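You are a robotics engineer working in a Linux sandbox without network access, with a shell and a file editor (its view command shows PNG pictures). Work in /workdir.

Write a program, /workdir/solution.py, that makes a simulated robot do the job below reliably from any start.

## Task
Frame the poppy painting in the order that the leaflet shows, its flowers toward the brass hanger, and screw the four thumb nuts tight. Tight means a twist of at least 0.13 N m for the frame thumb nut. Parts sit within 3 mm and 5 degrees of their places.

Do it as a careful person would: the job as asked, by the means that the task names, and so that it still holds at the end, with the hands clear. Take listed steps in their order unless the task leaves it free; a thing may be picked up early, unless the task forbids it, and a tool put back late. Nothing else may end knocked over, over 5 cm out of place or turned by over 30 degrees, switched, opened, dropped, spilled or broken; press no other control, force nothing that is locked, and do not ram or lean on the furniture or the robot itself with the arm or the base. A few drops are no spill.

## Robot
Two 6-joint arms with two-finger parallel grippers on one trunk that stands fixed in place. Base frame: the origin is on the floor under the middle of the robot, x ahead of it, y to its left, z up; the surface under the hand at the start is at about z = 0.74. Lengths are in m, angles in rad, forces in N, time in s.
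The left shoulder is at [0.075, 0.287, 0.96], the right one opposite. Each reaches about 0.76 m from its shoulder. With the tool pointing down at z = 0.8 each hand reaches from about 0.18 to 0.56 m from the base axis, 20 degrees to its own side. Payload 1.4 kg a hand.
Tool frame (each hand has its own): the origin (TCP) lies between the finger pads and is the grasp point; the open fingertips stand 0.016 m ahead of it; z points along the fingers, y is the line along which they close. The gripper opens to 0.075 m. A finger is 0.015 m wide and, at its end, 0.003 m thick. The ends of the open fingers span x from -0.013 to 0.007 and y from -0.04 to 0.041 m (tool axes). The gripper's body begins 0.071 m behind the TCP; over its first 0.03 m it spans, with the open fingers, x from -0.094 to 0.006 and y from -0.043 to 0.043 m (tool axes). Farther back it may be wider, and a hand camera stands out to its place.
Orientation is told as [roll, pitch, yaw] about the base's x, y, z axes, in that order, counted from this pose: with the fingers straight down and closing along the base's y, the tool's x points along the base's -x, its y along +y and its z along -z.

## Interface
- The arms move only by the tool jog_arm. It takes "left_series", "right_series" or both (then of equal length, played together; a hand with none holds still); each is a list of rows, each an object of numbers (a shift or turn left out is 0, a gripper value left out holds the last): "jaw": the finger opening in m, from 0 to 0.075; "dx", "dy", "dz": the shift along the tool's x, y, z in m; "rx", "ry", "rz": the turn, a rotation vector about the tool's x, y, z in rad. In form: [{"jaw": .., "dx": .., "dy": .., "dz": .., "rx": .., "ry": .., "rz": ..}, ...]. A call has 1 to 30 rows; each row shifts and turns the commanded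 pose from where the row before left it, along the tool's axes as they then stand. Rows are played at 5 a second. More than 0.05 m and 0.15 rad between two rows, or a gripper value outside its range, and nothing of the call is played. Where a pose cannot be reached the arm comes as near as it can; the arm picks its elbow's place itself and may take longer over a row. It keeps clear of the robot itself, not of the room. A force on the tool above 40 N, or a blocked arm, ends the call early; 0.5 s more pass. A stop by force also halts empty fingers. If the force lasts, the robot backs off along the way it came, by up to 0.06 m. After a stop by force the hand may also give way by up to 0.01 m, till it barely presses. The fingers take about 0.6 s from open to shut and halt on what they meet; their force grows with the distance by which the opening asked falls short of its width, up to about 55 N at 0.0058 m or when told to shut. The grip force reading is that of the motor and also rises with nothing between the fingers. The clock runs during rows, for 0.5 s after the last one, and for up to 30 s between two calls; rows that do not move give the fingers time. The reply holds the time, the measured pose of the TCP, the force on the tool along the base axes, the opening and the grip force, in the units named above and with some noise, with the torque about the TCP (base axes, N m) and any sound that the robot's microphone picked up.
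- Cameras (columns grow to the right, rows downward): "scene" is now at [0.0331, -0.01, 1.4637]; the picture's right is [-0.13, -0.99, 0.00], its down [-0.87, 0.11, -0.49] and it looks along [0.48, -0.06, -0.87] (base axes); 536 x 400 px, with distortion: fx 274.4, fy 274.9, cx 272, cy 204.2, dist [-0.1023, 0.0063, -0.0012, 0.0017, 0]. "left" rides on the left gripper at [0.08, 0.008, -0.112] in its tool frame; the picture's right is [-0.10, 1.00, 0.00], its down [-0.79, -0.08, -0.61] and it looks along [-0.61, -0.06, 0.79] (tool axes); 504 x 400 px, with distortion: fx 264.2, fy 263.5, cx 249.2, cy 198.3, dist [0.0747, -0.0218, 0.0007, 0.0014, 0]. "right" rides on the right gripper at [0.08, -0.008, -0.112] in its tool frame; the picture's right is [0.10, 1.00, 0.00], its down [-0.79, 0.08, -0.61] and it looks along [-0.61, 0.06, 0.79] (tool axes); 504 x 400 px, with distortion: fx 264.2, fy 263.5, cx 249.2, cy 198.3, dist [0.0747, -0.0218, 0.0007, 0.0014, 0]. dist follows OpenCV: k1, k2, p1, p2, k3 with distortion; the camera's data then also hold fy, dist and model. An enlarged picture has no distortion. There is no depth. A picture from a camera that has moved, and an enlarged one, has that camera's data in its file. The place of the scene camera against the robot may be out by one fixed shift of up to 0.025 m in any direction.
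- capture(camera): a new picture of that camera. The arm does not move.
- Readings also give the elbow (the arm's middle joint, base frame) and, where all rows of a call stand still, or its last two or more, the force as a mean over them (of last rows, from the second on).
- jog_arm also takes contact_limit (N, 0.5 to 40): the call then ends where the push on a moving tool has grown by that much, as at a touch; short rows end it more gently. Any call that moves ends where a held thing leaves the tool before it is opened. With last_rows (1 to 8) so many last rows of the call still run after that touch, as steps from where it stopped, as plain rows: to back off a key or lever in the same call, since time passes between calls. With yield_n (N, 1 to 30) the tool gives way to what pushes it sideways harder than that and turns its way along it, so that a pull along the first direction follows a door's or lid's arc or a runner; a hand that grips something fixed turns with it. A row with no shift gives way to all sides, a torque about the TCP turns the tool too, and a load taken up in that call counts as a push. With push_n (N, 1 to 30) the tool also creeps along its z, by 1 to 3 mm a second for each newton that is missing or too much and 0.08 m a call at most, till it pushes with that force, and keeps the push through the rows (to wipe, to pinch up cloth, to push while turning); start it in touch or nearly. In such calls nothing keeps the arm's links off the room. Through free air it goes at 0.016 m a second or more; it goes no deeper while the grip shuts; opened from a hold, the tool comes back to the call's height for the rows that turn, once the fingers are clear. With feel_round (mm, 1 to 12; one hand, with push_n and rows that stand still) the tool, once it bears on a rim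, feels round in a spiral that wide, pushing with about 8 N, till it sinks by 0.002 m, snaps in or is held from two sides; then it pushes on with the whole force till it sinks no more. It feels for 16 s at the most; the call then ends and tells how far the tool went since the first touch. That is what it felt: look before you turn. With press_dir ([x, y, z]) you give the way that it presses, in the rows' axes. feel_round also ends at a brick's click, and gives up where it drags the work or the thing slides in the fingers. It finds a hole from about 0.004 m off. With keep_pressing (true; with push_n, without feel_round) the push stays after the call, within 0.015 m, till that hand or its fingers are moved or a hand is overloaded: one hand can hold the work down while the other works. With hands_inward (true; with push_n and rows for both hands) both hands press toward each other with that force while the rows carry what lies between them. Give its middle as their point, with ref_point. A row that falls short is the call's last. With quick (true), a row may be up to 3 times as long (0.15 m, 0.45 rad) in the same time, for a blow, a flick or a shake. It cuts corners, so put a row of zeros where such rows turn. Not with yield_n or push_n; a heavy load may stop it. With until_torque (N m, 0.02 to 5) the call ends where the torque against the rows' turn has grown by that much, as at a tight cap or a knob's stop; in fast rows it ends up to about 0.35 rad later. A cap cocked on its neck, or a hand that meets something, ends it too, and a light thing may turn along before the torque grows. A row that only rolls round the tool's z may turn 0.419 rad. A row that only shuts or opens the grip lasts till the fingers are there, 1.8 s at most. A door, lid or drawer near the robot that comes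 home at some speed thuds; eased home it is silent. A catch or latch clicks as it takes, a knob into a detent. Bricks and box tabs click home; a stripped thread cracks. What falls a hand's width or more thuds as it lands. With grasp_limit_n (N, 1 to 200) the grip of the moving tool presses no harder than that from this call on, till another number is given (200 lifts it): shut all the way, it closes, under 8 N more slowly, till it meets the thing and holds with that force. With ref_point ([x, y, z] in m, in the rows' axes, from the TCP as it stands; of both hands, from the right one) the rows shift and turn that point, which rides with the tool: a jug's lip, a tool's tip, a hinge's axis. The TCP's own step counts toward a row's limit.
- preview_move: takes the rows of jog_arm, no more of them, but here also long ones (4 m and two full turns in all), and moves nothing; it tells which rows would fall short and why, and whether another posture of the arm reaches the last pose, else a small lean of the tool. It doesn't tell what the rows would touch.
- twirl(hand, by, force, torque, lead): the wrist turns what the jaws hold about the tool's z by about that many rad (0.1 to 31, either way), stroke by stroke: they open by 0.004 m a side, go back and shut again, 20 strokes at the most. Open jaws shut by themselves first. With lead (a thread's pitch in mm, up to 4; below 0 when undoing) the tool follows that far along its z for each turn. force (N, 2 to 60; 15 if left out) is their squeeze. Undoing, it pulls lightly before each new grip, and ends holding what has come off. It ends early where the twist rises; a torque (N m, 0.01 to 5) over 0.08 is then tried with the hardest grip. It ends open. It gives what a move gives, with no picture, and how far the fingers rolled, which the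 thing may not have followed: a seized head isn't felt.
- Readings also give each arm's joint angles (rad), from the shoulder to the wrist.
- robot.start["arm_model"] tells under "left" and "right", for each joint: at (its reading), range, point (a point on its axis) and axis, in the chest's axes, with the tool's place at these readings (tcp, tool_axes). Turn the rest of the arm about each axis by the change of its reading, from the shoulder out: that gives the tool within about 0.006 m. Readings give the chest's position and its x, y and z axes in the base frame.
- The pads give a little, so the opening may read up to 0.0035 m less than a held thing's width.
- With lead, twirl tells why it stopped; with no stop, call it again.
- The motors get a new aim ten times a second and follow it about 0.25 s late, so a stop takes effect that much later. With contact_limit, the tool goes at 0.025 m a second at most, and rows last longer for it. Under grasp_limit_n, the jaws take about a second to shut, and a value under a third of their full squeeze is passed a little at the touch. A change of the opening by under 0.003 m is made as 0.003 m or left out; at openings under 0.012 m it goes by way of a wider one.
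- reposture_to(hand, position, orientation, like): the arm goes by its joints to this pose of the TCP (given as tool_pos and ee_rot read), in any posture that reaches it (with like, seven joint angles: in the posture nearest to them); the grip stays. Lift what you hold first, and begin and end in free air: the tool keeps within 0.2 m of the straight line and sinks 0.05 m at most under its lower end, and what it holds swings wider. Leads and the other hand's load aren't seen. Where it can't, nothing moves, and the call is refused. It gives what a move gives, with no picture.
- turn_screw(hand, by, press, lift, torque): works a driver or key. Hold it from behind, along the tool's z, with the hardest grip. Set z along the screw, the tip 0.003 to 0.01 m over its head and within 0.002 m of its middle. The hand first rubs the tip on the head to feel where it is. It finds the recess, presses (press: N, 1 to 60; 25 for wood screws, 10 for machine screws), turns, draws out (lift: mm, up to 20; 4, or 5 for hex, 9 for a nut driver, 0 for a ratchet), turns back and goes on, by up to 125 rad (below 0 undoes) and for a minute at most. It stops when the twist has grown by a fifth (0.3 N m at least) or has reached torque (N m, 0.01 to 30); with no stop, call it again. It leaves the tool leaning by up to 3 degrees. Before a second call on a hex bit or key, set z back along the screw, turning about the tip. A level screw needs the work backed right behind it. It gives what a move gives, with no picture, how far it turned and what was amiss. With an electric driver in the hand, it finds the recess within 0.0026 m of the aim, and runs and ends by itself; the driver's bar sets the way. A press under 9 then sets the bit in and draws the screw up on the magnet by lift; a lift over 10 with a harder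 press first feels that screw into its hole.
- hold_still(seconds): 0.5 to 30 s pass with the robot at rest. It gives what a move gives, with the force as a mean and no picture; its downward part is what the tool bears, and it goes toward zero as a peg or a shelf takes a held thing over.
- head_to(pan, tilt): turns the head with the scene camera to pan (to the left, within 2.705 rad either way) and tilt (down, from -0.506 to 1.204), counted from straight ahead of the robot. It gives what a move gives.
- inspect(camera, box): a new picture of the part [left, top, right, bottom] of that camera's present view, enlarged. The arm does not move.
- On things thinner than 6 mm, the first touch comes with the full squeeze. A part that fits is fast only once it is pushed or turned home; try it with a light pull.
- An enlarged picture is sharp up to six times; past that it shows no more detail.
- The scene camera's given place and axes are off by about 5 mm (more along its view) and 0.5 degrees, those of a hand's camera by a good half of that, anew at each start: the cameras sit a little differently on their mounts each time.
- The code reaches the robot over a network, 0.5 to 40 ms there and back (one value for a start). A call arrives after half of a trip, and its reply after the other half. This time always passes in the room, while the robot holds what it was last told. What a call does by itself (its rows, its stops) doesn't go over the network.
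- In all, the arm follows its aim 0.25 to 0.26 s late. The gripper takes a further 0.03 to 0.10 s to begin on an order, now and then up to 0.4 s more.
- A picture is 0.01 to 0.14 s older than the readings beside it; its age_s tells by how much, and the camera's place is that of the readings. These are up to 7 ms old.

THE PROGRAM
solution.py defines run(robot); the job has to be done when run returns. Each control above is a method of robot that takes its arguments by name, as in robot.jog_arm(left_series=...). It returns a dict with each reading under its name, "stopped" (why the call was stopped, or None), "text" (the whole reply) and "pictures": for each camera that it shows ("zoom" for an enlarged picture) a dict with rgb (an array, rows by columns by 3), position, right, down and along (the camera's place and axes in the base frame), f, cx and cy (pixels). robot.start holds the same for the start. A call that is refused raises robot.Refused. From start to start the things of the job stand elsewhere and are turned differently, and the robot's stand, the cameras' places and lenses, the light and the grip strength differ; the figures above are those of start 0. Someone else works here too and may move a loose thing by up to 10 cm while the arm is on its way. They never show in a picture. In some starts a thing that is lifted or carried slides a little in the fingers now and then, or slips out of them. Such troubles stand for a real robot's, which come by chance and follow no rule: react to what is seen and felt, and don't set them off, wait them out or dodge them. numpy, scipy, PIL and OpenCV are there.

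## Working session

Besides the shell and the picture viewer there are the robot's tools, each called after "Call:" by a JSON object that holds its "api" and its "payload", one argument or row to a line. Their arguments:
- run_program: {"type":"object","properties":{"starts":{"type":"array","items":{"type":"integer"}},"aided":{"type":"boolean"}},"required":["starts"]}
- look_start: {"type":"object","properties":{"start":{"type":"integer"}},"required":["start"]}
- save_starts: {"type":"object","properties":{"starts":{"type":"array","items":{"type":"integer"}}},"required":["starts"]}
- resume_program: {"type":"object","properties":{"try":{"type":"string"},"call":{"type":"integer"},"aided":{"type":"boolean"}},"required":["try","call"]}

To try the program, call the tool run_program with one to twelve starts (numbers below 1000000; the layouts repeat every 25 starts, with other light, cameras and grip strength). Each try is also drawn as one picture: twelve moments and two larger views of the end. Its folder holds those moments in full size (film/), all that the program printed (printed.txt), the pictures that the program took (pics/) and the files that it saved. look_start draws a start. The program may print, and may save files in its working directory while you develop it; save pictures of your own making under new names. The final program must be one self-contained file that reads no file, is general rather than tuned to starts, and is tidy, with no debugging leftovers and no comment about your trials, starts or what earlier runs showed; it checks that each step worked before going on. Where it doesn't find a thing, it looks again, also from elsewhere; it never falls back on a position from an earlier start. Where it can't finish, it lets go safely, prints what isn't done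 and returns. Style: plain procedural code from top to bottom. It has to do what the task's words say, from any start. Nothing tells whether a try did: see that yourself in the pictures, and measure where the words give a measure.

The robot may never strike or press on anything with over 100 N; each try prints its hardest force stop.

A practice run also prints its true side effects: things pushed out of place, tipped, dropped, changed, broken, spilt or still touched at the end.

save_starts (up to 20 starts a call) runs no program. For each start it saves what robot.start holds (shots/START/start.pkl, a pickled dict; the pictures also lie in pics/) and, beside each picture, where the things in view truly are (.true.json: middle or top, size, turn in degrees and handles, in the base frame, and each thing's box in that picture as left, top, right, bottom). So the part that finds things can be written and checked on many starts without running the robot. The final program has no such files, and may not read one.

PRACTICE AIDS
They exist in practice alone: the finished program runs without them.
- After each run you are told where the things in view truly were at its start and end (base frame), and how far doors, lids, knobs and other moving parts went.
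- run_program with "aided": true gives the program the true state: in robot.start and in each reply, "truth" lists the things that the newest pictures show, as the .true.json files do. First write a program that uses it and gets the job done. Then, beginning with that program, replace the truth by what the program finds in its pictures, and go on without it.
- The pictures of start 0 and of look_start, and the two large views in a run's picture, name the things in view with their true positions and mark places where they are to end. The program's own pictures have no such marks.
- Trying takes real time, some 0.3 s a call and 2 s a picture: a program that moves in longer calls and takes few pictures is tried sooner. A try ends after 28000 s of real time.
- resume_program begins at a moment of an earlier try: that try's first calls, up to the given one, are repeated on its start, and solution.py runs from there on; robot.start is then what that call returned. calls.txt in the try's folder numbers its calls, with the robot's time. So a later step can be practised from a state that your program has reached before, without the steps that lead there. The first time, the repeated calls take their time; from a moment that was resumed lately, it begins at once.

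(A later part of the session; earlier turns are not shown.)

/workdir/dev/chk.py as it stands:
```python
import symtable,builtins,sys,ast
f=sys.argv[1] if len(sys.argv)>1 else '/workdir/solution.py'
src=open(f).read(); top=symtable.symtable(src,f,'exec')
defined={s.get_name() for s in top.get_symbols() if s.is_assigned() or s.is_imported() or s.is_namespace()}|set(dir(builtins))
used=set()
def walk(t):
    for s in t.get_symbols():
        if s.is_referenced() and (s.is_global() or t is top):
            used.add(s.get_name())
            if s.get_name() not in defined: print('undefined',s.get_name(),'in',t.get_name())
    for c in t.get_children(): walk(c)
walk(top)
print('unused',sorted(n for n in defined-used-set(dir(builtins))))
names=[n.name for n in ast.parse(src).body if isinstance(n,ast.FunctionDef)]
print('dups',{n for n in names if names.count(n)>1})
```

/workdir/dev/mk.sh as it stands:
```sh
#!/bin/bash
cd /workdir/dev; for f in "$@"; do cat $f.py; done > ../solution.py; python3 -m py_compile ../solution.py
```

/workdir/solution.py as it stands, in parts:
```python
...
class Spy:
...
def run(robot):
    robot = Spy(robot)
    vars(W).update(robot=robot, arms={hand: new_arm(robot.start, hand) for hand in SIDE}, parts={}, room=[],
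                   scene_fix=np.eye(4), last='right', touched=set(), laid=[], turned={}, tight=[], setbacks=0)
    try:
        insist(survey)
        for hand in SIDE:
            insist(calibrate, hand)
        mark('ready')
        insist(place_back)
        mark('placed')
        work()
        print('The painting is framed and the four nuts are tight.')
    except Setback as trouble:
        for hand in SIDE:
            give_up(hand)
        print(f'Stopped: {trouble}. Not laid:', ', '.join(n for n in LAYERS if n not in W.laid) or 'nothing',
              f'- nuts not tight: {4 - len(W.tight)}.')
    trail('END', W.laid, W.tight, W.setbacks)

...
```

```bash
cd /workdir/dev && cat > strip.py <<'E'
"""Builds the final program from the dev parts, without the dev calls."""
import re,sys,ast
src=''.join(open(f'/workdir/dev/{n}.py').read() for n in 'geo kin vis ctl plan act find shove lay nut main'.split())
L=src.split('\n'); out=[]
for l in L:
    if re.match(r'\s*(trail|mark|true_pose|true_nut)\(',l) or l.strip()=='robot = Spy(robot)': continue
    out.append(l)
# drop an else that has become empty
res=[]
for i,l in enumerate(out):
    if l.strip()=='else:':
        ind=len(l)-len(l.lstrip()); nxt=out[i+1]
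        if len(nxt)-len(nxt.lstrip())<=ind: continue
    res.append(l)
src=open('/workdir/dev/head.txt').read()+'\n'.join(res)
src=re.sub(r'\n{4,}','\n\n\n',src)
ast.parse(src)
open(sys.argv[1] if len(sys.argv)>1 else '/workdir/solution.py','w').write(src)
print(len(src.split('\n')),'lines; longest',max(map(len,src.split('\n'))))
E
cat > head.txt <<'E'
"""Frames the poppy painting: lays the five sheets and the frame on the back and screws the four thumb nuts tight.

The scene camera finds the parts; each hand's camera then places the hand against the part that it works on.
"""
E
python3 strip.py /tmp/final.py && python3 chk.py /tmp/final.py; ./mk.sh geo kin vis ctl plan act find shove lay nut trail main && python3 chk.py
```

```text
2334 lines; longest 147
unused ['run']
dups set()
unused ['run', 'unmark']
dups {'view_of'}
```

Call:
{"api": "run_program", "payload": {
  "starts": [101,104,105,106,107,112,113,114,115,116,117,118],
  "aided": true
}}

```text
start 101: the program ran to its end; ended at 1283 s after 847 calls; force stops 0; side effects: none; picture: runs/040_start101/film.png
truly, at the start (base frame, m): frame back middle [0.429, 0.131, 0.763], turned -96.0 degrees; poppy painting middle [0.44, -0.132, 0.755], turned -88.0 degrees; red window mount middle [0.243, 0.161, 0.755], turned -78.0 degrees; cream window mount middle [0.229, -0.208, 0.755], turned -84.0 degrees; gilt slip middle [0.254, -0.023, 0.755], turned -91.0 degrees; acrylic pane middle [0.282, 0.376, 0.755], turned -89.0 degrees; walnut frame middle [0.482, 0.394, 0.746], turned 108.0 degrees; frame thumb nut middle [0.381, -0.321, 0.746], turned 9.0 degrees; frame thumb nut middle [0.322, -0.183, 0.746], turned 119.0 degrees; frame thumb nut middle [0.449, -0.02, 0.746], turned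 146.0 degrees; frame thumb nut middle [0.547, -0.231, 0.746], turned 168.0 degrees; sheet rest middle [0.254, -0.023, 0.747], turned -91.0 degrees; sheet rest middle [0.44, -0.132, 0.747], turned -88.0 degrees; sheet rest middle [0.229, -0.208, 0.747], turned -84.0 degrees; sheet rest middle [0.243, 0.161, 0.747], turned -78.0 degrees; sheet rest middle [0.282, 0.376, 0.747], turned -89.0 degrees
truly, at the end (base frame, m): frame back middle [0.4, 0.025, 0.763], turned 100.0 degrees; poppy painting middle [0.412, 0.027, 0.749], turned 100.0 degrees; red window mount middle [0.412, 0.027, 0.752], turned 100.0 degrees; cream window mount middle [0.412, 0.027, 0.755], turned 100.0 degrees; gilt slip middle [0.412, 0.027, 0.758], turned 100.0 degrees; acrylic pane middle [0.412, 0.027, 0.761], turned 100.0 degrees; walnut frame middle [0.412, 0.027, 0.769], turned 100.0 degrees; frame thumb nut middle [0.491, -0.045, 0.782], turned 24.0 degrees; frame thumb nut middle [0.333, 0.099, 0.782], turned 137.0 degrees; frame thumb nut middle [0.461, 0.122, 0.782], turned -15.0 degrees; frame thumb nut middle [0.363, -0.068, 0.782], turned 168.0 degrees; red tube middle [0.263, -0.439, 0.748], turned -5.0 degrees; sheet rest middle [0.282, 0.376, 0.747], turned -89.0 degrees; white box right front ear middle [0.228, -0.552, 0.741], turned to -0.0 degrees (shut 90.0, open 0.0); white box inner wall middle [0.333, -0.5, 0.741], turned to -0.0 degrees (shut 90.0, open 0.0); white box wall top middle [0.333, -0.526, 0.741], turned to -0.0 degrees (shut 90.0, open 0.0)
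truly, parts that move: white box inner wall turns from 90 (shut) to 0 (open) degrees: -0 at the start, -0 to -0 on the way, -0 at the end; white box wall top turns from 90 (shut) to 0 (open) degrees: -0 at the start, -0 to -0 on the way, -0 at the end; white box front wall turns from 90 (shut) to 0 (open) degrees: -0 at the start, -0 to -0 on the way, -0 at the end; white box right front ear turns from 90 (shut) to 0 (open) degrees: -0 at the start, -0 to -0 on the way, -0 at the end
Setback: the frame is not where it was
The painting is framed and the four nuts are tight.

start 104: the program ran to its end; ended at 286 s after 147 calls; force stops 0; side effects: none; picture: runs/040_start104/film.png
truly, at the start (base frame, m): frame back middle [0.539, 0.132, 0.763], turned -91.0 degrees; poppy painting middle [0.524, -0.191, 0.755], turned -80.0 degrees; red window mount middle [0.353, 0.194, 0.755], turned -77.0 degrees; cream window mount middle [0.345, -0.209, 0.755], turned -79.0 degrees; gilt slip middle [0.348, -0.003, 0.755], turned -100.0 degrees; acrylic pane middle [0.349, 0.374, 0.755], turned -88.0 degrees; walnut frame middle [0.55, 0.343, 0.746], turned 174.0 degrees; frame thumb nut middle [0.335, -0.338, 0.746], turned 70.0 degrees; frame thumb nut middle [0.588, -0.058, 0.746], turned -7.0 degrees; frame thumb nut middle [0.567, -0.301, 0.746], turned 91.0 degrees; frame thumb nut middle [0.636, -0.067, 0.746], turned -155.0 degrees; sheet rest middle [0.353, 0.194, 0.747], turned -77.0 degrees; red tube middle [0.363, -0.439, 0.748], turned -5.0 degrees; white box right front ear middle [0.328, -0.551, 0.741], turned to -0.0 degrees (shut 90.0, open 0.0); sheet rest middle [0.349, 0.374, 0.747], turned -88.0 degrees; white box inner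 wall middle [0.433, -0.5, 0.741], turned to -0.0 degrees (shut 90.0, open 0.0)
truly, at the end (base frame, m): frame back middle [0.538, 0.13, 0.763], turned -90.0 degrees; poppy painting middle [0.526, 0.13, 0.749], turned -90.0 degrees; red window mount middle [0.526, 0.125, 0.759], turned -90.0 degrees; cream window mount middle [0.345, -0.209, 0.755], turned -79.0 degrees; gilt slip middle [0.348, -0.003, 0.755], turned -100.0 degrees; acrylic pane middle [0.349, 0.374, 0.755], turned -88.0 degrees; walnut frame middle [0.55, 0.343, 0.746], turned 174.0 degrees; frame thumb nut middle [0.335, -0.338, 0.746], turned 70.0 degrees; frame thumb nut middle [0.588, -0.058, 0.746], turned -7.0 degrees; frame thumb nut middle [0.567, -0.301, 0.746], turned 91.0 degrees; frame thumb nut middle [0.636, -0.067, 0.746], turned -155.0 degrees; sheet rest middle [0.349, 0.374, 0.747], turned -88.0 degrees; white box right front ear middle [0.328, -0.551, 0.741], turned to -0.0 degrees (shut 90.0, open 0.0); red tube middle [0.363, -0.439, 0.748], turned -5.0 degrees; sheet rest middle [0.353, 0.194, 0.747], turned -77.0 degrees; white box right side middle [0.328, -0.653, 0.741], turned to -0.0 degrees (shut 90.0, open 0.0)
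truly, parts that move: white box right front ear turns from 90 (shut) to 0 (open) degrees: -0 at the start, -0 to -0 on the way, -0 at the end; white box inner wall turns from 90 (shut) to 0 (open) degrees: -0 at the start, -0 to -0 on the way, -0 at the end; white box wall top turns from 90 (shut) to 0 (open) degrees: -0 at the start, -0 to -0 on the way, -0 at the end; white box right side turns from 90 (shut) to 0 (open) degrees: -0 at the start, -0 to -0 on the way, -0 at the end
Setback: the red slipped out of the fingers
Setback: the red is not where it was
Setback: the red is not where it was
Setback: the red is not where it was
Setback: the red is not where it was
Stopped: five tries in a row have failed. Not laid: red, cream, gilt, pane, frame - nuts not tight: 4.

start 105: the program ran to its end; ended at 1248 s after 817 calls; force stops 0; side effects: none; picture: runs/040_start105/film.png
truly, at the start (base frame, m): frame back middle [0.52, 0.101, 0.763], turned -96.0 degrees; poppy painting middle [0.491, -0.17, 0.755], turned -89.0 degrees; red window mount middle [0.33, 0.156, 0.755], turned -98.0 degrees; cream window mount middle [0.336, -0.22, 0.755], turned -89.0 degrees; gilt slip middle [0.336, -0.026, 0.755], turned -89.0 degrees; acrylic pane middle [0.335, 0.351, 0.755], turned -89.0 degrees; walnut frame middle [0.552, 0.381, 0.746], turned -22.0 degrees; frame thumb nut middle [0.598, -0.038, 0.746], turned -45.0 degrees; frame thumb nut middle [0.613, -0.25, 0.746], turned 163.0 degrees; frame thumb nut middle [0.486, -0.379, 0.746], turned 118.0 degrees; frame thumb nut middle [0.527, -0.3, 0.746], turned -100.0 degrees; red tube middle [0.363, -0.439, 0.748], turned -5.0 degrees; white box right front ear middle [0.328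, -0.551, 0.741], turned to -0.0 degrees (shut 90.0, open 0.0); sheet rest middle [0.33, 0.156, 0.747], turned -98.0 degrees; white box inner wall middle [0.433, -0.5, 0.741], turned to -0.0 degrees (shut 90.0, open 0.0); white box wall top middle [0.433, -0.526, 0.741], turned to -0.0 degrees (shut 90.0, open 0.0)
truly, at the end (base frame, m): frame back middle [0.473, 0.025, 0.763], turned 116.0 degrees; poppy painting middle [0.483, 0.03, 0.749], turned 116.0 degrees; red window mount middle [0.483, 0.029, 0.752], turned 116.0 degrees; cream window mount middle [0.484, 0.031, 0.755], turned 116.0 degrees; gilt slip middle [0.483, 0.03, 0.758], turned 116.0 degrees; acrylic pane middle [0.483, 0.03, 0.761], turned 116.0 degrees; walnut frame middle [0.483, 0.03, 0.769], turned 116.0 degrees; frame thumb nut middle [0.579, -0.017, 0.782], turned 30.0 degrees; frame thumb nut middle [0.388, 0.078, 0.782], turned -179.0 degrees; frame thumb nut middle [0.463, -0.075, 0.782], turned -115.0 degrees; frame thumb nut middle [0.505, 0.135, 0.782], turned 131.0 degrees; sheet rest middle [0.335, 0.35, 0.747], turned -88.0 degrees; white box right front ear middle [0.328, -0.551, 0.741], turned to -0.0 degrees (shut 90.0, open 0.0); red tube middle [0.363, -0.439, 0.748], turned -5.0 degrees; sheet rest middle [0.33, 0.156, 0.747], turned -98.0 degrees; white box right side middle [0.328, -0.653, 0.741], turned to -0.0 degrees (shut 90.0, open 0.0)
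truly, parts that move: white box right front ear turns from 90 (shut) to 0 (open) degrees: -0 at the start, -0 to -0 on the way, -0 at the end; white box inner wall turns from 90 (shut) to 0 (open) degrees: -0 at the start, -0 to -0 on the way, -0 at the end; white box wall top turns from 90 (shut) to 0 (open) degrees: -0 at the start, -0 to -0 on the way, -0 at the end; white box right side turns from 90 (shut) to 0 (open) degrees: -0 at the start, -0 to -0 on the way, -0 at the end; white box front wall turns from 90 (shut) to 0 (open) degrees: -0 at the start, -0 to -0 on the way, -0 at the end; white box left front ear turns from 90 (shut) to 0 (open) degrees: -0 at the start, -0 to -0 on the way, -0 at the end
The painting is framed and the four nuts are tight.

start 106: the program ran to its end; ended at 1513 s after 1003 calls; force stops 0; side effects: none; picture: runs/040_start106/film.png
truly, at the start (base frame, m): frame back middle [0.588, -0.055, 0.763], turned -91.0 degrees; poppy painting middle [0.591, -0.259, 0.755], turned -91.0 degrees; red window mount middle [0.372, 0.064, 0.755], turned -91.0 degrees; cream window mount middle [0.392, -0.316, 0.755], turned -83.0 degrees; gilt slip middle [0.415, -0.104, 0.755], turned -89.0 degrees; acrylic pane middle [0.402, 0.276, 0.755], turned -96.0 degrees; walnut frame middle [0.578, 0.265, 0.746], turned -75.0 degrees; frame thumb nut middle [0.677, -0.24, 0.746], turned -13.0 degrees; frame thumb nut middle [0.462, -0.444, 0.746], turned 116.0 degrees; frame thumb nut middle [0.489, -0.266, 0.746], turned 172.0 degrees; frame thumb nut middle [0.506, -0.461, 0.746], turned 26.0 degrees; sheet rest middle [0.392, -0.316, 0.747], turned -83.0 degrees; sheet rest middle [0.372, 0.064, 0.747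], turned -91.0 degrees; sheet rest middle [0.415, -0.104, 0.747], turned -89.0 degrees; sheet rest middle [0.591, -0.259, 0.747], turned -91.0 degrees; sheet rest middle [0.402, 0.276, 0.747], turned -96.0 degrees
truly, at the end (base frame, m): frame back middle [0.55, -0.04, 0.763], turned 130.0 degrees; poppy painting middle [0.559, -0.032, 0.749], turned 131.0 degrees; red window mount middle [0.559, -0.031, 0.752], turned 130.0 degrees; cream window mount middle [0.559, -0.032, 0.755], turned 130.0 degrees; gilt slip middle [0.559, -0.032, 0.758], turned 130.0 degrees; acrylic pane middle [0.559, -0.032, 0.761], turned 130.0 degrees; walnut frame middle [0.559, -0.033, 0.769], turned 130.0 degrees; frame thumb nut middle [0.455, -0.01, 0.782], turned -11.0 degrees; frame thumb nut middle [0.565, -0.139, 0.782], turned -108.0 degrees; frame thumb nut middle [0.553, 0.075, 0.782], turned 14.0 degrees; frame thumb nut middle [0.664, -0.055, 0.782], turned 140.0 degrees; sheet rest middle [0.402, 0.275, 0.747], turned -95.0 degrees; red tube middle [0.413, -0.539, 0.748], turned -5.0 degrees; sheet rest middle [0.392, -0.316, 0.747], turned -83.0 degrees; white box right front ear middle [0.378, -0.652, 0.741], turned to -0.0 degrees (shut 90.0, open 0.0); sheet rest middle [0.372, 0.064, 0.747], turned -91.0 degrees
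truly, parts that move: white box right front ear turns from 90 (shut) to 0 (open) degrees: -0 at the start, -0 to -0 on the way, -0 at the end; white box inner wall turns from 90 (shut) to 0 (open) degrees: -0 at the start, -0 to -0 on the way, -0 at the end; white box wall top turns from 90 (shut) to 0 (open) degrees: -0 at the start, -0 to -0 on the way, -0 at the end
Setback: the fingers missed the painting
Setback: the fingers did not close on the part
The painting is framed and the four nuts are tight.

start 107: the program ran to its end; ended at 870 s after 533 calls; force stops 0; side effects: none; picture: runs/040_start107/film.png
truly, at the start (base frame, m): frame back middle [0.609, 0.085, 0.763], turned 78.0 degrees; poppy painting middle [0.649, -0.157, 0.755], turned -88.0 degrees; red window mount middle [0.431, 0.12, 0.755], turned -89.0 degrees; cream window mount middle [0.403, -0.257, 0.755], turned -90.0 degrees; gilt slip middle [0.392, -0.058, 0.755], turned -100.0 degrees; acrylic pane middle [0.434, 0.346, 0.755], turned -92.0 degrees; walnut frame middle [0.635, 0.349, 0.746], turned -124.0 degrees; frame thumb nut middle [0.747, -0.304, 0.746], turned -11.0 degrees; frame thumb nut middle [0.318, -0.287, 0.746], turned 138.0 degrees; frame thumb nut middle [0.559, -0.42, 0.746], turned -168.0 degrees; frame thumb nut middle [0.523, -0.254, 0.746], turned 37.0 degrees; red tube middle [0.413, -0.488, 0.748], turned -5.0 degrees; sheet rest middle [0.431, 0.12, 0.747], turned -89.0 degrees; white box right front ear middle [0.378, -0.601, 0.741], turned to -0.0 degrees (shut 90.0, open 0.0); sheet rest middle [0.392, -0.058, 0.747], turned -100.0 degrees; sheet rest middle [0.403, -0.257, 0.747], turned -90.0 degrees
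truly, at the end (base frame, m): 
truly, parts that move: white box right front ear turns from 90 (shut) to 0 (open) degrees: -0 at the start, -0 to -0 on the way, -0 at the end; white box inner wall turns from 90 (shut) to 0 (open) degrees: -0 at the start, -0 to -0 on the way, -0 at the end; white box wall top turns from 90 (shut) to 0 (open) degrees: -0 at the start, -0 to -0 on the way, -0 at the end; white box right side turns from 90 (shut) to 0 (open) degrees: -0 at the start, -0 to -0 on the way, -0 at the end
Setback: the fingers did not close on the part
Setback: a nut is not where it was
Setback: a nut is not where it was
Setback: a nut is not where it was
Setback: a nut is not where it was
Stopped: five tries in a row have failed. Not laid: nothing - nuts not tight: 3.

start 112: the program ran to its end; ended at 1378 s after 895 calls; force stops 0; side effects: none; picture: runs/040_start112/film.png
truly, at the start (base frame, m): frame back middle [0.547, 0.064, 0.763], turned -84.0 degrees; poppy painting middle [0.59, -0.152, 0.755], turned -96.0 degrees; red window mount middle [0.331, 0.164, 0.755], turned -91.0 degrees; cream window mount middle [0.361, -0.202, 0.755], turned -101.0 degrees; gilt slip middle [0.306, -0.01, 0.755], turned -85.0 degrees; acrylic pane middle [0.318, 0.388, 0.755], turned -77.0 degrees; walnut frame middle [0.523, 0.318, 0.746], turned 11.0 degrees; frame thumb nut middle [0.388, -0.345, 0.746], turned 86.0 degrees; frame thumb nut middle [0.545, -0.32, 0.746], turned -18.0 degrees; frame thumb nut middle [0.661, -0.362, 0.746], turned -178.0 degrees; frame thumb nut middle [0.73, -0.251, 0.746], turned -103.0 degrees; sheet rest middle [0.331, 0.164, 0.747], turned -91.0 degrees; sheet rest middle [0.361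, -0.202, 0.747], turned -101.0 degrees; sheet rest middle [0.306, -0.01, 0.747], turned -85.0 degrees; sheet rest middle [0.318, 0.388, 0.747], turned -77.0 degrees; sheet rest middle [0.59, -0.152, 0.747], turned -96.0 degrees
truly, at the end (base frame, m): frame back middle [0.447, -0.013, 0.763], turned 83.0 degrees; poppy painting middle [0.459, -0.015, 0.749], turned 84.0 degrees; red window mount middle [0.459, -0.015, 0.752], turned 84.0 degrees; cream window mount middle [0.459, -0.015, 0.755], turned 84.0 degrees; gilt slip middle [0.459, -0.014, 0.758], turned 83.0 degrees; acrylic pane middle [0.459, -0.014, 0.761], turned 83.0 degrees; walnut frame middle [0.459, -0.015, 0.769], turned 84.0 degrees; frame thumb nut middle [0.385, -0.092, 0.782], turned 105.0 degrees; frame thumb nut middle [0.533, 0.063, 0.782], turned 153.0 degrees; frame thumb nut middle [0.404, 0.077, 0.782], turned -136.0 degrees; frame thumb nut middle [0.514, -0.106, 0.782], turned -117.0 degrees; sheet rest middle [0.318, 0.386, 0.747], turned -75.0 degrees; red tube middle [0.313, -0.439, 0.748], turned -5.0 degrees; white box right front ear middle [0.278, -0.552, 0.741], turned to -0.0 degrees (shut 90.0, open 0.0); white box inner wall middle [0.383, -0.5, 0.741], turned to -0.0 degrees (shut 90.0, open 0.0); white box wall top middle [0.383, -0.526, 0.741], turned to -0.0 degrees (shut 90.0, open 0.0)
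truly, parts that move: white box right front ear turns from 90 (shut) to 0 (open) degrees: -0 at the start, -0 to -0 on the way, -0 at the end; white box inner wall turns from 90 (shut) to 0 (open) degrees: -0 at the start, -0 to -0 on the way, -0 at the end; white box wall top turns from 90 (shut) to 0 (open) degrees: -0 at the start, -0 to -0 on the way, -0 at the end; white box right side turns from 90 (shut) to 0 (open) degrees: -0 at the start, -0 to -0 on the way, -0 at the end; white box left front ear turns from 90 (shut) to 0 (open) degrees: -0 at the start, -0 to -0 on the way, -0 at the end
The painting is framed and the four nuts are tight.

start 113: the program ran to its end; ended at 1383 s after 915 calls; force stops 0; side effects: none; picture: runs/040_start113/film.png
truly, at the start (base frame, m): frame back middle [0.496, -0.032, 0.763], turned -89.0 degrees; poppy painting middle [0.481, -0.251, 0.755], turned -88.0 degrees; red window mount middle [0.298, 0.064, 0.755], turned -92.0 degrees; cream window mount middle [0.275, -0.347, 0.755], turned -90.0 degrees; gilt slip middle [0.291, -0.134, 0.755], turned -83.0 degrees; acrylic pane middle [0.329, 0.294, 0.755], turned -82.0 degrees; walnut frame middle [0.546, 0.212, 0.746], turned 178.0 degrees; frame thumb nut middle [0.389, -0.275, 0.746], turned -167.0 degrees; frame thumb nut middle [0.557, -0.392, 0.746], turned 46.0 degrees; frame thumb nut middle [0.64, -0.356, 0.746], turned 160.0 degrees; frame thumb nut middle [0.678, -0.29, 0.746], turned -23.0 degrees; sheet rest middle [0.298, 0.064, 0.747], turned -92.0 degrees; red tube middle [0.313, -0.539, 0.748], turned -5.0 degrees; sheet rest middle [0.275, -0.347, 0.747], turned -90.0 degrees; white box right front ear middle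 [0.278, -0.652, 0.741], turned to -0.0 degrees (shut 90.0, open 0.0); white box inner wall middle [0.383, -0.6, 0.741], turned to -0.0 degrees (shut 90.0, open 0.0)
truly, at the end (base frame, m): frame back middle [0.484, -0.053, 0.763], turned -22.0 degrees; poppy painting middle [0.48, -0.064, 0.749], turned -22.0 degrees; red window mount middle [0.48, -0.064, 0.752], turned -22.0 degrees; cream window mount middle [0.48, -0.064, 0.755], turned 158.0 degrees; gilt slip middle [0.479, -0.064, 0.758], turned -22.0 degrees; acrylic pane middle [0.479, -0.064, 0.761], turned -22.0 degrees; walnut frame middle [0.48, -0.064, 0.769], turned 158.0 degrees; frame thumb nut middle [0.534, -0.157, 0.782], turned -101.0 degrees; frame thumb nut middle [0.377, -0.093, 0.782], turned 158.0 degrees; frame thumb nut middle [0.425, 0.027, 0.782], turned 179.0 degrees; frame thumb nut middle [0.583, -0.036, 0.782], turned 46.0 degrees; sheet rest middle [0.329, 0.293, 0.747], turned -82.0 degrees; red tube middle [0.313, -0.539, 0.748], turned -5.0 degrees; sheet rest middle [0.275, -0.347, 0.747], turned -90.0 degrees; white box right front ear middle [0.278, -0.652, 0.741], turned to -0.0 degrees (shut 90.0, open 0.0); white box inner wall middle [0.383, -0.6, 0.741], turned to -0.0 degrees (shut 90.0, open 0.0)
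truly, parts that move: white box right front ear turns from 90 (shut) to 0 (open) degrees: -0 at the start, -0 to -0 on the way, -0 at the end; white box inner wall turns from 90 (shut) to 0 (open) degrees: -0 at the start, -0 to -0 on the way, -0 at the end; white box left front ear turns from 90 (shut) to 0 (open) degrees: -0 at the start, -0 to -0 on the way, -0 at the end
Setback: the fingers missed the painting
The painting is framed and the four nuts are tight.

start 114: the program ran to its end; ended at 1343 s after 910 calls; force stops 0; side effects: none; picture: runs/040_start114/film.png
truly, at the start (base frame, m): frame back middle [0.517, -0.049, 0.763], turned -92.0 degrees; poppy painting middle [0.507, -0.285, 0.755], turned -102.0 degrees; red window mount middle [0.345, 0.067, 0.755], turned -92.0 degrees; cream window mount middle [0.365, -0.307, 0.755], turned -91.0 degrees; gilt slip middle [0.353, -0.122, 0.755], turned -90.0 degrees; acrylic pane middle [0.338, 0.286, 0.755], turned -92.0 degrees; walnut frame middle [0.597, 0.211, 0.746], turned -107.0 degrees; frame thumb nut middle [0.269, -0.166, 0.746], turned 164.0 degrees; frame thumb nut middle [0.269, -0.346, 0.746], turned -69.0 degrees; frame thumb nut middle [0.561, -0.397, 0.746], turned -91.0 degrees; frame thumb nut middle [0.694, -0.408, 0.746], turned -20.0 degrees; sheet rest middle [0.345, 0.067, 0.747], turned -92.0 degrees; sheet rest middle [0.353, -0.122, 0.747], turned -90.0 degrees; sheet rest middle [0.365, -0.307, 0.747], turned -91.0 degrees; sheet rest middle [0.507, -0.285, 0.747], turned -102.0 degrees; sheet rest middle [0.338, 0.286, 0.747], turned -92.0 degrees
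truly, at the end (base frame, m): frame back middle [0.518, -0.082, 0.763], turned -10.0 degrees; poppy painting middle [0.516, -0.094, 0.749], turned -10.0 degrees; red window mount middle [0.517, -0.094, 0.752], turned -10.0 degrees; cream window mount middle [0.517, -0.094, 0.755], turned 170.0 degrees; gilt slip middle [0.516, -0.094, 0.758], turned -10.0 degrees; acrylic pane middle [0.516, -0.094, 0.761], turned -10.0 degrees; walnut frame middle [0.515, -0.094, 0.769], turned -10.0 degrees; frame thumb nut middle [0.589, -0.172, 0.782], turned -173.0 degrees; frame thumb nut middle [0.611, -0.044, 0.782], turned 57.0 degrees; frame thumb nut middle [0.422, -0.144, 0.782], turned 32.0 degrees; frame thumb nut middle [0.443, -0.015, 0.782], turned -17.0 degrees; sheet rest middle [0.339, 0.284, 0.747], turned -91.0 degrees; red tube middle [0.363, -0.539, 0.748], turned -5.0 degrees; white box right front ear middle [0.328, -0.652, 0.741], turned to -0.0 degrees (shut 90.0, open 0.0); sheet rest middle [0.365, -0.307, 0.747], turned -91.0 degrees; white box inner wall middle [0.433, -0.6, 0.741], turned to -0.0 degrees (shut 90.0, open 0.0)
truly, parts that move: white box inner wall turns from 90 (shut) to 0 (open) degrees: -0 at the start, -0 to -0 on the way, -0 at the end; white box wall top turns from 90 (shut) to 0 (open) degrees: -0 at the start, -0 to -0 on the way, -0 at the end; white box right front ear turns from 90 (shut) to 0 (open) degrees: -0 at the start, -0 to -0 on the way, -0 at the end; white box left front ear turns from 90 (shut) to 0 (open) degrees: -0 at the start, -0 to -0 on the way, -0 at the end
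Setback: the gilt slipped out of the fingers
Setback: a nut could not be brought near enough
The painting is framed and the four nuts are tight.

start 115: the program ran to its end; ended at 1363 s after 884 calls; force stops 0; side effects: none; picture: runs/040_start115/film.png
truly, at the start (base frame, m): frame back middle [0.598, 0.085, 0.763], turned -163.0 degrees; poppy painting middle [0.607, -0.149, 0.755], turned -95.0 degrees; red window mount middle [0.398, 0.147, 0.755], turned -93.0 degrees; cream window mount middle [0.39, -0.215, 0.755], turned -90.0 degrees; gilt slip middle [0.389, -0.038, 0.755], turned -92.0 degrees; acrylic pane middle [0.397, 0.347, 0.755], turned -96.0 degrees; walnut frame middle [0.585, 0.339, 0.746], turned 168.0 degrees; frame thumb nut middle [0.545, -0.287, 0.746], turned 178.0 degrees; frame thumb nut middle [0.496, -0.266, 0.746], turned -81.0 degrees; frame thumb nut middle [0.479, -0.224, 0.746], turned 160.0 degrees; frame thumb nut middle [0.569, -0.356, 0.746], turned -139.0 degrees; sheet rest middle [0.39, -0.215, 0.747], turned -90.0 degrees; sheet rest middle [0.398, 0.147, 0.747], turned -93.0 degrees; sheet rest middle [0.389, -0.038, 0.747], turned -92.0 degrees; sheet rest middle [0.397, 0.347, 0.747], turned -96.0 degrees; sheet rest middle [0.607, -0.149, 0.747], turned -95.0 degrees
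truly, at the end (base frame, m): frame back middle [0.567, 0.004, 0.763], turned 162.0 degrees; poppy painting middle [0.57, 0.016, 0.749], turned 162.0 degrees; red window mount middle [0.57, 0.015, 0.752], turned 162.0 degrees; cream window mount middle [0.57, 0.016, 0.755], turned 162.0 degrees; gilt slip middle [0.571, 0.016, 0.758], turned 162.0 degrees; acrylic pane middle [0.57, 0.016, 0.761], turned 162.0 degrees; walnut frame middle [0.571, 0.015, 0.769], turned -18.0 degrees; frame thumb nut middle [0.631, -0.073, 0.782], turned -25.0 degrees; frame thumb nut middle [0.672, 0.051, 0.782], turned 63.0 degrees; frame thumb nut middle [0.51, 0.104, 0.782], turned 58.0 degrees; frame thumb nut middle [0.47, -0.019, 0.782], turned -119.0 degrees; sheet rest middle [0.397, 0.345, 0.747], turned -95.0 degrees; white box right front ear middle [0.378, -0.552, 0.741], turned to -0.0 degrees (shut 90.0, open 0.0); red tube middle [0.413, -0.439, 0.748], turned -5.0 degrees; white box right side middle [0.377, -0.654, 0.741], turned to -0.0 degrees (shut 90.0, open 0.0); sheet rest middle [0.398, 0.147, 0.747], turned -93.0 degrees
truly, parts that move: white box right front ear turns from 90 (shut) to 0 (open) degrees: -0 at the start, -0 to -0 on the way, -0 at the end; white box inner wall turns from 90 (shut) to 0 (open) degrees: -0 at the start, -0 to -0 on the way, -0 at the end; white box right side turns from 90 (shut) to 0 (open) degrees: -0 at the start, -0 to -0 on the way, -0 at the end; white box wall top turns from 90 (shut) to 0 (open) degrees: -0 at the start, -0 to -0 on the way, -0 at the end; white box left front ear turns from 90 (shut) to 0 (open) degrees: -0 at the start, -0 to -0 on the way, -0 at the end
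The painting is framed and the four nuts are tight.

start 116: the program ran to its end; ended at 1407 s after 1072 calls; force stops 0; side effects: none; picture: runs/040_start116/film.png
truly, at the start (base frame, m): frame back middle [0.508, -0.016, 0.763], turned -18.0 degrees; poppy painting middle [0.509, -0.302, 0.755], turned -97.0 degrees; red window mount middle [0.273, -0.003, 0.755], turned -90.0 degrees; cream window mount middle [0.295, -0.373, 0.755], turned -83.0 degrees; gilt slip middle [0.313, -0.182, 0.755], turned -86.0 degrees; acrylic pane middle [0.296, 0.239, 0.755], turned -84.0 degrees; walnut frame middle [0.57, 0.279, 0.746], turned 28.0 degrees; frame thumb nut middle [0.415, -0.424, 0.746], turned -48.0 degrees; frame thumb nut middle [0.413, -0.311, 0.746], turned 157.0 degrees; frame thumb nut middle [0.471, -0.515, 0.746], turned 107.0 degrees; frame thumb nut middle [0.448, -0.471, 0.746], turned 119.0 degrees; sheet rest middle [0.273, -0.003, 0.747], turned -90.0 degrees; sheet rest middle [0.313, -0.182, 0.747], turned -86.0 degrees; sheet rest middle [0.295, -0.373, 0.747], turned -83.0 degrees; sheet rest middle [0.509, -0.302, 0.747], turned -97.0 degrees; sheet rest middle [0.296, 0.239, 0.747], turned -84.0 degrees
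truly, at the end (base frame, m): frame back middle [0.464, -0.079, 0.763], turned -41.0 degrees; poppy painting middle [0.457, -0.087, 0.749], turned -41.0 degrees; red window mount middle [0.457, -0.088, 0.752], turned -41.0 degrees; cream window mount middle [0.457, -0.088, 0.755], turned 139.0 degrees; gilt slip middle [0.457, -0.088, 0.758], turned -41.0 degrees; acrylic pane middle [0.456, -0.087, 0.761], turned -41.0 degrees; walnut frame middle [0.457, -0.088, 0.769], turned -41.0 degrees; frame thumb nut middle [0.457, -0.32, 0.75], turned -13.0 degrees; frame thumb nut middle [0.477, -0.193, 0.782], turned -142.0 degrees; frame thumb nut middle [0.563, -0.096, 0.782], turned -165.0 degrees; frame thumb nut middle [0.35, -0.081, 0.782], turned -143.0 degrees; sheet rest middle [0.296, 0.238, 0.747], turned -84.0 degrees; sheet rest middle [0.295, -0.373, 0.747], turned -83.0 degrees; red tube middle [0.313, -0.589, 0.748], turned -5.0 degrees; white box right front ear middle [0.278, -0.702, 0.741], turned to -0.0 degrees (shut 90.0, open 0.0); white box inner wall middle [0.383, -0.65, 0.741], turned to -0.0 degrees (shut 90.0, open 0.0)
truly, parts that move: white box inner wall turns from 90 (shut) to 0 (open) degrees: -0 at the start, -0 to -0 on the way, -0 at the end; white box right front ear turns from 90 (shut) to 0 (open) degrees: -0 at the start, -0 to -0 on the way, -0 at the end; white box wall top turns from 90 (shut) to 0 (open) degrees: -0 at the start, -0 to -0 on the way, -0 at the end; white box left front ear turns from 90 (shut) to 0 (open) degrees: -0 at the start, -0 to -0 on the way, -0 at the end
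Setback: the nut 3 slipped out of the fingers
Setback: no loose nut is within reach
Setback: no loose nut is within reach
Setback: no loose nut is within reach
Setback: no loose nut is within reach
Setback: no loose nut is within reach
Stopped: five tries in a row have failed. Not laid: nothing - nuts not tight: 1.

start 117: the program ran to its end; ended at 1575 s after 1068 calls; force stops 0; side effects: none; picture: runs/040_start117/film.png
truly, at the start (base frame, m): frame back middle [0.51, 0.115, 0.763], turned -72.0 degrees; poppy painting middle [0.483, -0.145, 0.755], turned -90.0 degrees; red window mount middle [0.303, 0.182, 0.755], turned -97.0 degrees; cream window mount middle [0.274, -0.238, 0.755], turned -93.0 degrees; gilt slip middle [0.321, 0.003, 0.755], turned -92.0 degrees; acrylic pane middle [0.286, 0.382, 0.755], turned -88.0 degrees; walnut frame middle [0.516, 0.401, 0.746], turned -110.0 degrees; frame thumb nut middle [0.576, -0.042, 0.746], turned -79.0 degrees; frame thumb nut middle [0.274, -0.12, 0.746], turned 72.0 degrees; frame thumb nut middle [0.407, -0.347, 0.746], turned -94.0 degrees; frame thumb nut middle [0.656, -0.277, 0.746], turned 68.0 degrees; sheet rest middle [0.303, 0.182, 0.747], turned -97.0 degrees; red tube middle [0.313, -0.439, 0.748], turned -5.0 degrees; sheet rest middle [0.286, 0.382, 0.747], turned -88.0 degrees; sheet rest middle [0.321, 0.003, 0.747], turned -92.0 degrees; white box right front ear middle [0.278, -0.552, 0.741], turned to -0.0 degrees (shut 90.0, open 0.0)
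truly, at the end (base frame, m): frame back middle [0.475, 0.064, 0.763], turned 31.0 degrees; poppy painting middle [0.481, 0.053, 0.749], turned 31.0 degrees; red window mount middle [0.481, 0.053, 0.752], turned 31.0 degrees; cream window mount middle [0.482, 0.054, 0.755], turned 31.0 degrees; gilt slip middle [0.481, 0.053, 0.758], turned 31.0 degrees; acrylic pane middle [0.482, 0.054, 0.761], turned 31.0 degrees; walnut frame middle [0.481, 0.053, 0.769], turned 31.0 degrees; frame thumb nut middle [0.375, 0.065, 0.782], turned -86.0 degrees; frame thumb nut middle [0.588, 0.042, 0.782], turned 148.0 degrees; frame thumb nut middle [0.52, 0.153, 0.782], turned 167.0 degrees; frame thumb nut middle [0.443, -0.046, 0.782], turned 77.0 degrees; sheet rest middle [0.286, 0.38, 0.747], turned -86.0 degrees; white box right front ear middle [0.278, -0.552, 0.741], turned to -0.0 degrees (shut 90.0, open 0.0); red tube middle [0.313, -0.439, 0.748], turned -5.0 degrees; sheet rest middle [0.303, 0.182, 0.747], turned -97.0 degrees; white box inner wall middle [0.383, -0.5, 0.741], turned to -0.0 degrees (shut 90.0, open 0.0)
truly, parts that move: white box right front ear turns from 90 (shut) to 0 (open) degrees: -0 at the start, -0 to -0 on the way, -0 at the end; white box inner wall turns from 90 (shut) to 0 (open) degrees: -0 at the start, -0 to -0 on the way, -0 at the end; white box wall top turns from 90 (shut) to 0 (open) degrees: -0 at the start, -0 to -0 on the way, -0 at the end; white box right side turns from 90 (shut) to 0 (open) degrees: -0 at the start, -0 to -0 on the way, -0 at the end; white box left front ear turns from 90 (shut) to 0 (open) degrees: -0 at the start, -0 to -0 on the way, -0 at the end
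Setback: the red slipped out of the fingers
Setback: a nut is not where it was
Setback: the nut 2 slipped out of the fingers
Setback: the fingers did not close on the part
The painting is framed and the four nuts are tight.

start 118: the program ran to its end; ended at 1436 s after 944 calls; force stops 0; side effects: none; picture: runs/040_start118/film.png
truly, at the start (base frame, m): frame back middle [0.477, -0.042, 0.763], turned -93.0 degrees; poppy painting middle [0.528, -0.288, 0.755], turned -88.0 degrees; red window mount middle [0.278, 0.059, 0.755], turned -91.0 degrees; cream window mount middle [0.29, -0.339, 0.755], turned -97.0 degrees; gilt slip middle [0.288, -0.138, 0.755], turned -86.0 degrees; acrylic pane middle [0.301, 0.283, 0.755], turned -116.0 degrees; walnut frame middle [0.517, 0.286, 0.746], turned 107.0 degrees; frame thumb nut middle [0.428, -0.178, 0.746], turned 156.0 degrees; frame thumb nut middle [0.491, -0.437, 0.746], turned -48.0 degrees; frame thumb nut middle [0.618, -0.262, 0.746], turned 107.0 degrees; frame thumb nut middle [0.552, -0.435, 0.746], turned -82.0 degrees; red tube middle [0.313, -0.539, 0.748], turned -5.0 degrees; sheet rest middle [0.301, 0.283, 0.747], turned -116.0 degrees; white box right front ear middle [0.278, -0.652, 0.741], turned to -0.0 degrees (shut 90.0, open 0.0); white box inner wall middle [0.383, -0.6, 0.741], turned to -0.0 degrees (shut 90.0, open 0.0); sheet rest middle [0.29, -0.339, 0.747], turned -97.0 degrees
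truly, at the end (base frame, m): frame back middle [0.451, -0.108, 0.763], turned -69.0 degrees; poppy painting middle [0.44, -0.111, 0.749], turned -69.0 degrees; red window mount middle [0.44, -0.111, 0.752], turned 111.0 degrees; cream window mount middle [0.44, -0.112, 0.755], turned 112.0 degrees; gilt slip middle [0.44, -0.112, 0.758], turned 112.0 degrees; acrylic pane middle [0.44, -0.112, 0.761], turned 112.0 degrees; walnut frame middle [0.44, -0.112, 0.769], turned 111.0 degrees; frame thumb nut middle [0.348, -0.056, 0.782], turned 146.0 degrees; frame thumb nut middle [0.41, -0.215, 0.782], turned -50.0 degrees; frame thumb nut middle [0.469, -0.009, 0.782], turned 123.0 degrees; frame thumb nut middle [0.531, -0.167, 0.782], turned -73.0 degrees; sheet rest middle [0.3, 0.281, 0.747], turned -116.0 degrees; red tube middle [0.313, -0.539, 0.748], turned -5.0 degrees; sheet rest middle [0.29, -0.339, 0.747], turned -97.0 degrees; white box right front ear middle [0.278, -0.652, 0.741], turned to -0.0 degrees (shut 90.0, open 0.0); white box inner wall middle [0.383, -0.6, 0.741], turned to -0.0 degrees (shut 90.0, open 0.0)
truly, parts that move: white box right front ear turns from 90 (shut) to 0 (open) degrees: -0 at the start, -0 to -0 on the way, -0 at the end; white box inner wall turns from 90 (shut) to 0 (open) degrees: -0 at the start, -0 to -0 on the way, -0 at the end; white box left front ear turns from 90 (shut) to 0 (open) degrees: -0 at the start, -0 to -0 on the way, -0 at the end; white box wall top turns from 90 (shut) to 0 (open) degrees: -0 at the start, -0 to -0 on the way, -0 at the end
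The painting is framed and the four nuts are tight.
```

```bash
cd /workdir/runs; grep -n -B8 -A40 "MARK setback0" 040_start104/trail.txt | cut -c1-200 | grep -v "spot nut\|refit nut"
```

```text
101-[79 136s 170r] travel left [484.1  137.47 843.62] lift=0.0 room=0.002 margin=0.1879
102-[81 140s 176r] locate left share=0.7762 count=114 off=[ -0.23   0.44   0.75   4.19 -13.46   5.17] pic=48
103-[81 140s 176r] refit back [ 0.94  0.32  0.   -0.    0.   -7.17] share=0.8529 count=29 pic=49
104-[81 140s 176r] locate left share=0.8824 count=30 off=[ 0.06 -0.05  0.    0.21 -0.12  0.16] pic=50
105-[81 140s 176r] slid? [-0.   -0.   -0.   -0.04 -0.03  0.  ] 0.624390243902439 0.624390243902439 
106-[81 140s 176r] refit red [ 0.41  0.88  1.19 11.55  1.31 -4.6 ] share=0.6244 count=132 pic=51
107-[82 145s 181r] stopped left why=stopped in row 11 (left hand): the held thing left the tool; the commanded pose is now the measured one
108-[82 145s 181r] SETBACK the red slipped out of the fingers 
109:[82 145s 181r] MARK setback0 call 82 
110-[86 149s 185r] travel left [ 210.  350. 1000.] lift=0.0 room=0.002 margin=0.2141
111-[95 156s 192r] spot frame [546. 344.] 176.0 score=0.9391
112-[95 156s 192r] spot back [530. 136.] -88.00000000000003 score=0.6577
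113-[95 156s 193r] spot gilt [350.   4.] 80.0 score=0.7622
114-[95 156s 193r] spot cream [ 348. -202.] 100.0 score=0.8951
115-[95 156s 195r] spot pane [352. 380.] 92.0 score=0.7376
116-[95 156s 195r] refit frame [ 0.02 -0.14 -0.    0.    0.    0.41] share=0.9935 count=307 pic=52
117-[95 156s 196r] refit back [-0.85  0.51 -0.    0.    0.   11.85] share=0.6965 count=218 pic=53
118-[95 156s 196r] refit gilt [-0.08 -0.14 -0.   -0.   -0.   -0.17] share=0.9439 count=185 pic=54
119-[95 156s 196r] refit cream [-0.04 -0.06 -0.    0.    0.    0.06] share=1.0 count=180 pic=55
120-[95 156s 196r] refit pane [-0.04 -0.15  0.    0.    0.   -0.48] share=0.9489 count=167 pic=56
121-[96 156s 226r] FALLEN red [0.84, 0.83, 0.77, 0.73, 0.71, 0.67, 0.61, 0.57, 0.55] [0.12, 0.54, 0.53, 0.5, 0.55, 0.55] 
122-[96 156s 226r] fallen at [515.1  127.49 776.92] 88.35753963696664 7.360609472281303 
123-[97 156s 227r] TRUE red [0.526, 0.125, 0.759] yaw -90.0 tilt 5 [0.751, 0.767] in back [ 5.  0. 19.] back (array([526., 130.]), -90.0) 
124-[97 156s 227r] refit red [ -13.55   -6.07   -0.3   -49.58 -100.16    0.76] share=0.554 count=272 pic=57
133-[97 156s 228r] SURVEY []  pic=62
134-[97 156s 228r] WAY red left 1.02235987755983 3 [] 0.007640122440170118 
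135-[97 156s 228r] travel left [470.9  133.23 838.42] lift=0.0 room=0.002 margin=0.4848
136-[99 178s 233r] locate left share=0.3401 count=169 off=[ -0.69   2.01  -4.64 -26.05   5.79  11.68] pic=63
137-[99 178s 234r] locate left share=0.4054 count=199 off=[-0.16  1.61  0.57  3.79 -1.67  3.22] pic=64
138-[99 178s 234r] refit red [  3.61  -6.81   0.66  -0.69  -1.86 -15.38] share=0.203 count=41 pic=65
139-[99 178s 234r] locate left share=0.2788 count=58 off=[-5.29  4.11  2.02 -1.76 -1.43  5.28] pic=66
140-[99 178s 235r] refit red [ -1.66   2.23  -0.2   -0.73  -1.96 -16.22] share=0.4049 count=84 pic=67
141-[99 178s 235r] locate left share=0.3971 count=82 off=[-0.91  1.63  1.58  2.15 -0.46  0.13] pic=68
142-[99 178s 235r] SETBACK the red is not where it was 
143-[99 178s 235r] MARK setback1 call 99 
144-[101 183s 238r] travel left [ 210.  350. 1000.] lift=0.0 room=0.002 margin=0.2141
145-[110 189s 245r] spot frame [546. 344.] 176.0 score=0.9387
146-[110 189s 246r] spot back [530. 136.] -88.00000000000003 score=0.6565
147-[110 189s 246r] spot gilt [350.   4.] 80.0 score=0.7608
148-[110 189s 247r] spot cream [ 348. -202.] 100.0 score=0.8943
149-[110 189s 250r] spot pane [352. 380.] 92.0 score=0.7382
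```

```bash
cd /workdir/runs; grep -n -B22 -A32 "MARK setback0" 040_start107/trail.txt | cut -c1-200
```

```text
528-[454 750s 1139r] pin [-8.9  8.9  0. ] score=0.2947 pic=270
529-[456 753s 1143r] pin [-8.9  8.9  0. ] score=0.3298 pic=271
530-[458 756s 1146r] pin [-8.9  8.9  0. ] score=0.2247 pic=272
531-[460 759s 1150r] pin [-8.9  8.9  0. ] score=0.2835 pic=273
532-[460 759s 1150r] over stud [-0.24  0.04 -0.5   1.5  -0.44  0.65] 
533-[461 761s 1153r] ON STUD 0.0004 -3.7317781916261157 [ 0.64  0.62 -4.78] 
534-[462 761s 1153r] TRUE nut [0.483, 0.02, 0.789] yaw 151.0 tilt 1 [0.782, 0.796] back [570. -14.] 14.0 
535-[464 764s 1157r] MARK nut1_on call 464 
536-[464 764s 1157r] SCREW 1 0.26 1.9806298192526413 -0.5500975961391366 
537-[464 764s 1157r] travel right [469.54  27.51 865.58] lift=0.0 room=0.002 margin=0.087
538-[466 766s 1158r] nut seen [10.43 -7.39 -7.71] clarity=0.9722 pic=274
539-[468 769s 1160r] nut seen [-0.82  1.    1.13] clarity=0.9722 pic=275
540-[470 770s 1161r] nut seen [-0.21  0.23  0.62] clarity=0.9472 pic=276
541-[471 771s 1162r] straddle [ 1.94 -0.75  3.14  3.86 -2.59 -1.99] 
542-[473 772s 1164r] nut seen [ 1.3  -2.01  0.2 ] clarity=0.9889 pic=277
543-[475 774s 1166r] nut seen [-1.79  0.23  0.98] clarity=0.95 pic=278
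544-[477 775s 1168r] nut seen [-2.9  -0.47  0.92] clarity=0.8944 pic=279
545-[477 775s 1168r] shifts [ 1.3  -2.01  0.2   0.    0.    0.   -1.79  0.23  0.98 -2.9  -0.47  0.92] 
546-[478 778s 1174r] jaw 0.0213 0.022 7.2 
547-[483 785s 1186r] nut seen [-7.64  5.84 -8.73] clarity=0.6972 pic=280
548-[484 789s 1188r] jaw 0.0 0.022 0.1 
549-[484 789s 1188r] SETBACK the fingers did not close on the part 
550:[484 789s 1188r] MARK setback0 call 484 
551-[487 793s 1191r] travel right [ 190. -470. 1000.] lift=0.0 room=0.002 margin=0.3007
552-[497 801s 1199r] spot back [570.99 -13.93] 12.0 score=0.6636
553-[497 801s 1200r] refit back [ 0.29  0.06 -0.    0.    0.   -1.52] share=0.6316 count=193 pic=281
554-[497 801s 1200r] spot nut [ 746. -304.] score=0.8113
555-[497 801s 1200r] refit nut 2 [ 0.53 -0.39  0.    0.    0.   -0.  ] share=0.7692 count=20 pic=282
556-[497 801s 1200r] spot nut [ 558. -420.] score=0.779
557-[497 801s 1200r] refit nut 3 [ 0.57 -0.47  0.    0.    0.   -0.  ] share=0.6786 count=19 pic=283
558-[497 801s 1200r] SURVEY []  pic=284
559-[497 801s 1200r] SCREW 1 0.26 1.980529133052587 -0.5501982823391909 
560-[497 801s 1200r] travel right [469.89  27.72 865.26] lift=0.0 room=0.002 margin=0.0841
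561-[499 811s 1206r] nut seen [ -4.78  -1.27 -11.28] clarity=0.5722 pic=285
562-[499 811s 1206r] SETBACK a nut is not where it was 
563-[499 811s 1206r] MARK setback1 call 499 
564-[499 811s 1206r] travel right [ 190. -470. 1000.] lift=0.0 room=0.002 margin=0.3007
565-[508 819s 1213r] spot back [570.99 -13.93] 12.0 score=0.6659
566-[508 819s 1213r] refit back [ 0.01 -0.01 -0.    0.    0.   -0.56] share=0.6271 count=191 pic=286
567-[508 819s 1214r] spot nut [ 746. -304.] score=0.8046
568-[508 819s 1214r] refit nut 2 [ 0.41 -0.36  0.    0.    0.   -0.  ] share=0.7692 count=20 pic=287
569-[508 819s 1214r] spot nut [ 558. -420.] score=0.7949
570-[508 819s 1214r] refit nut 3 [ 0.59 -0.44  0.    0.    0.   -0.  ] share=0.75 count=21 pic=288
571-[508 819s 1214r] SURVEY []  pic=289
572-[508 819s 1214r] SCREW 1 0.26 1.9805591277331605 -0.5501682876586172 
573-[508 819s 1214r] travel right [469.92  27.77 865.26] lift=0.0 room=0.002 margin=0.0836
574-[510 829s 1219r] nut seen [-9.96 -3.01 -0.93] clarity=0.5222 pic=290
575-[510 829s 1219r] SETBACK a nut is not where it was 
576-[510 829s 1219r] MARK setback2 call 510 
577-[510 829s 1219r] travel right [ 190. -470. 1000.] lift=0.0 room=0.002 margin=0.3007
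578-[519 837s 1227r] spot back [570.99 -13.93] 12.0 score=0.6637
579-[519 837s 1227r] refit back [-0.    0.07  0.   -0.    0.    0.7 ] share=0.6172 count=188 pic=291
580-[519 837s 1228r] spot nut [ 746. -304.] score=0.81
581-[519 837s 1228r] refit nut 2 [ 0.34 -0.4   0.    0.    0.   -0.  ] share=0.8077 count=21 pic=292
582-[519 837s 1228r] spot nut [ 558. -420.] score=0.7888
```

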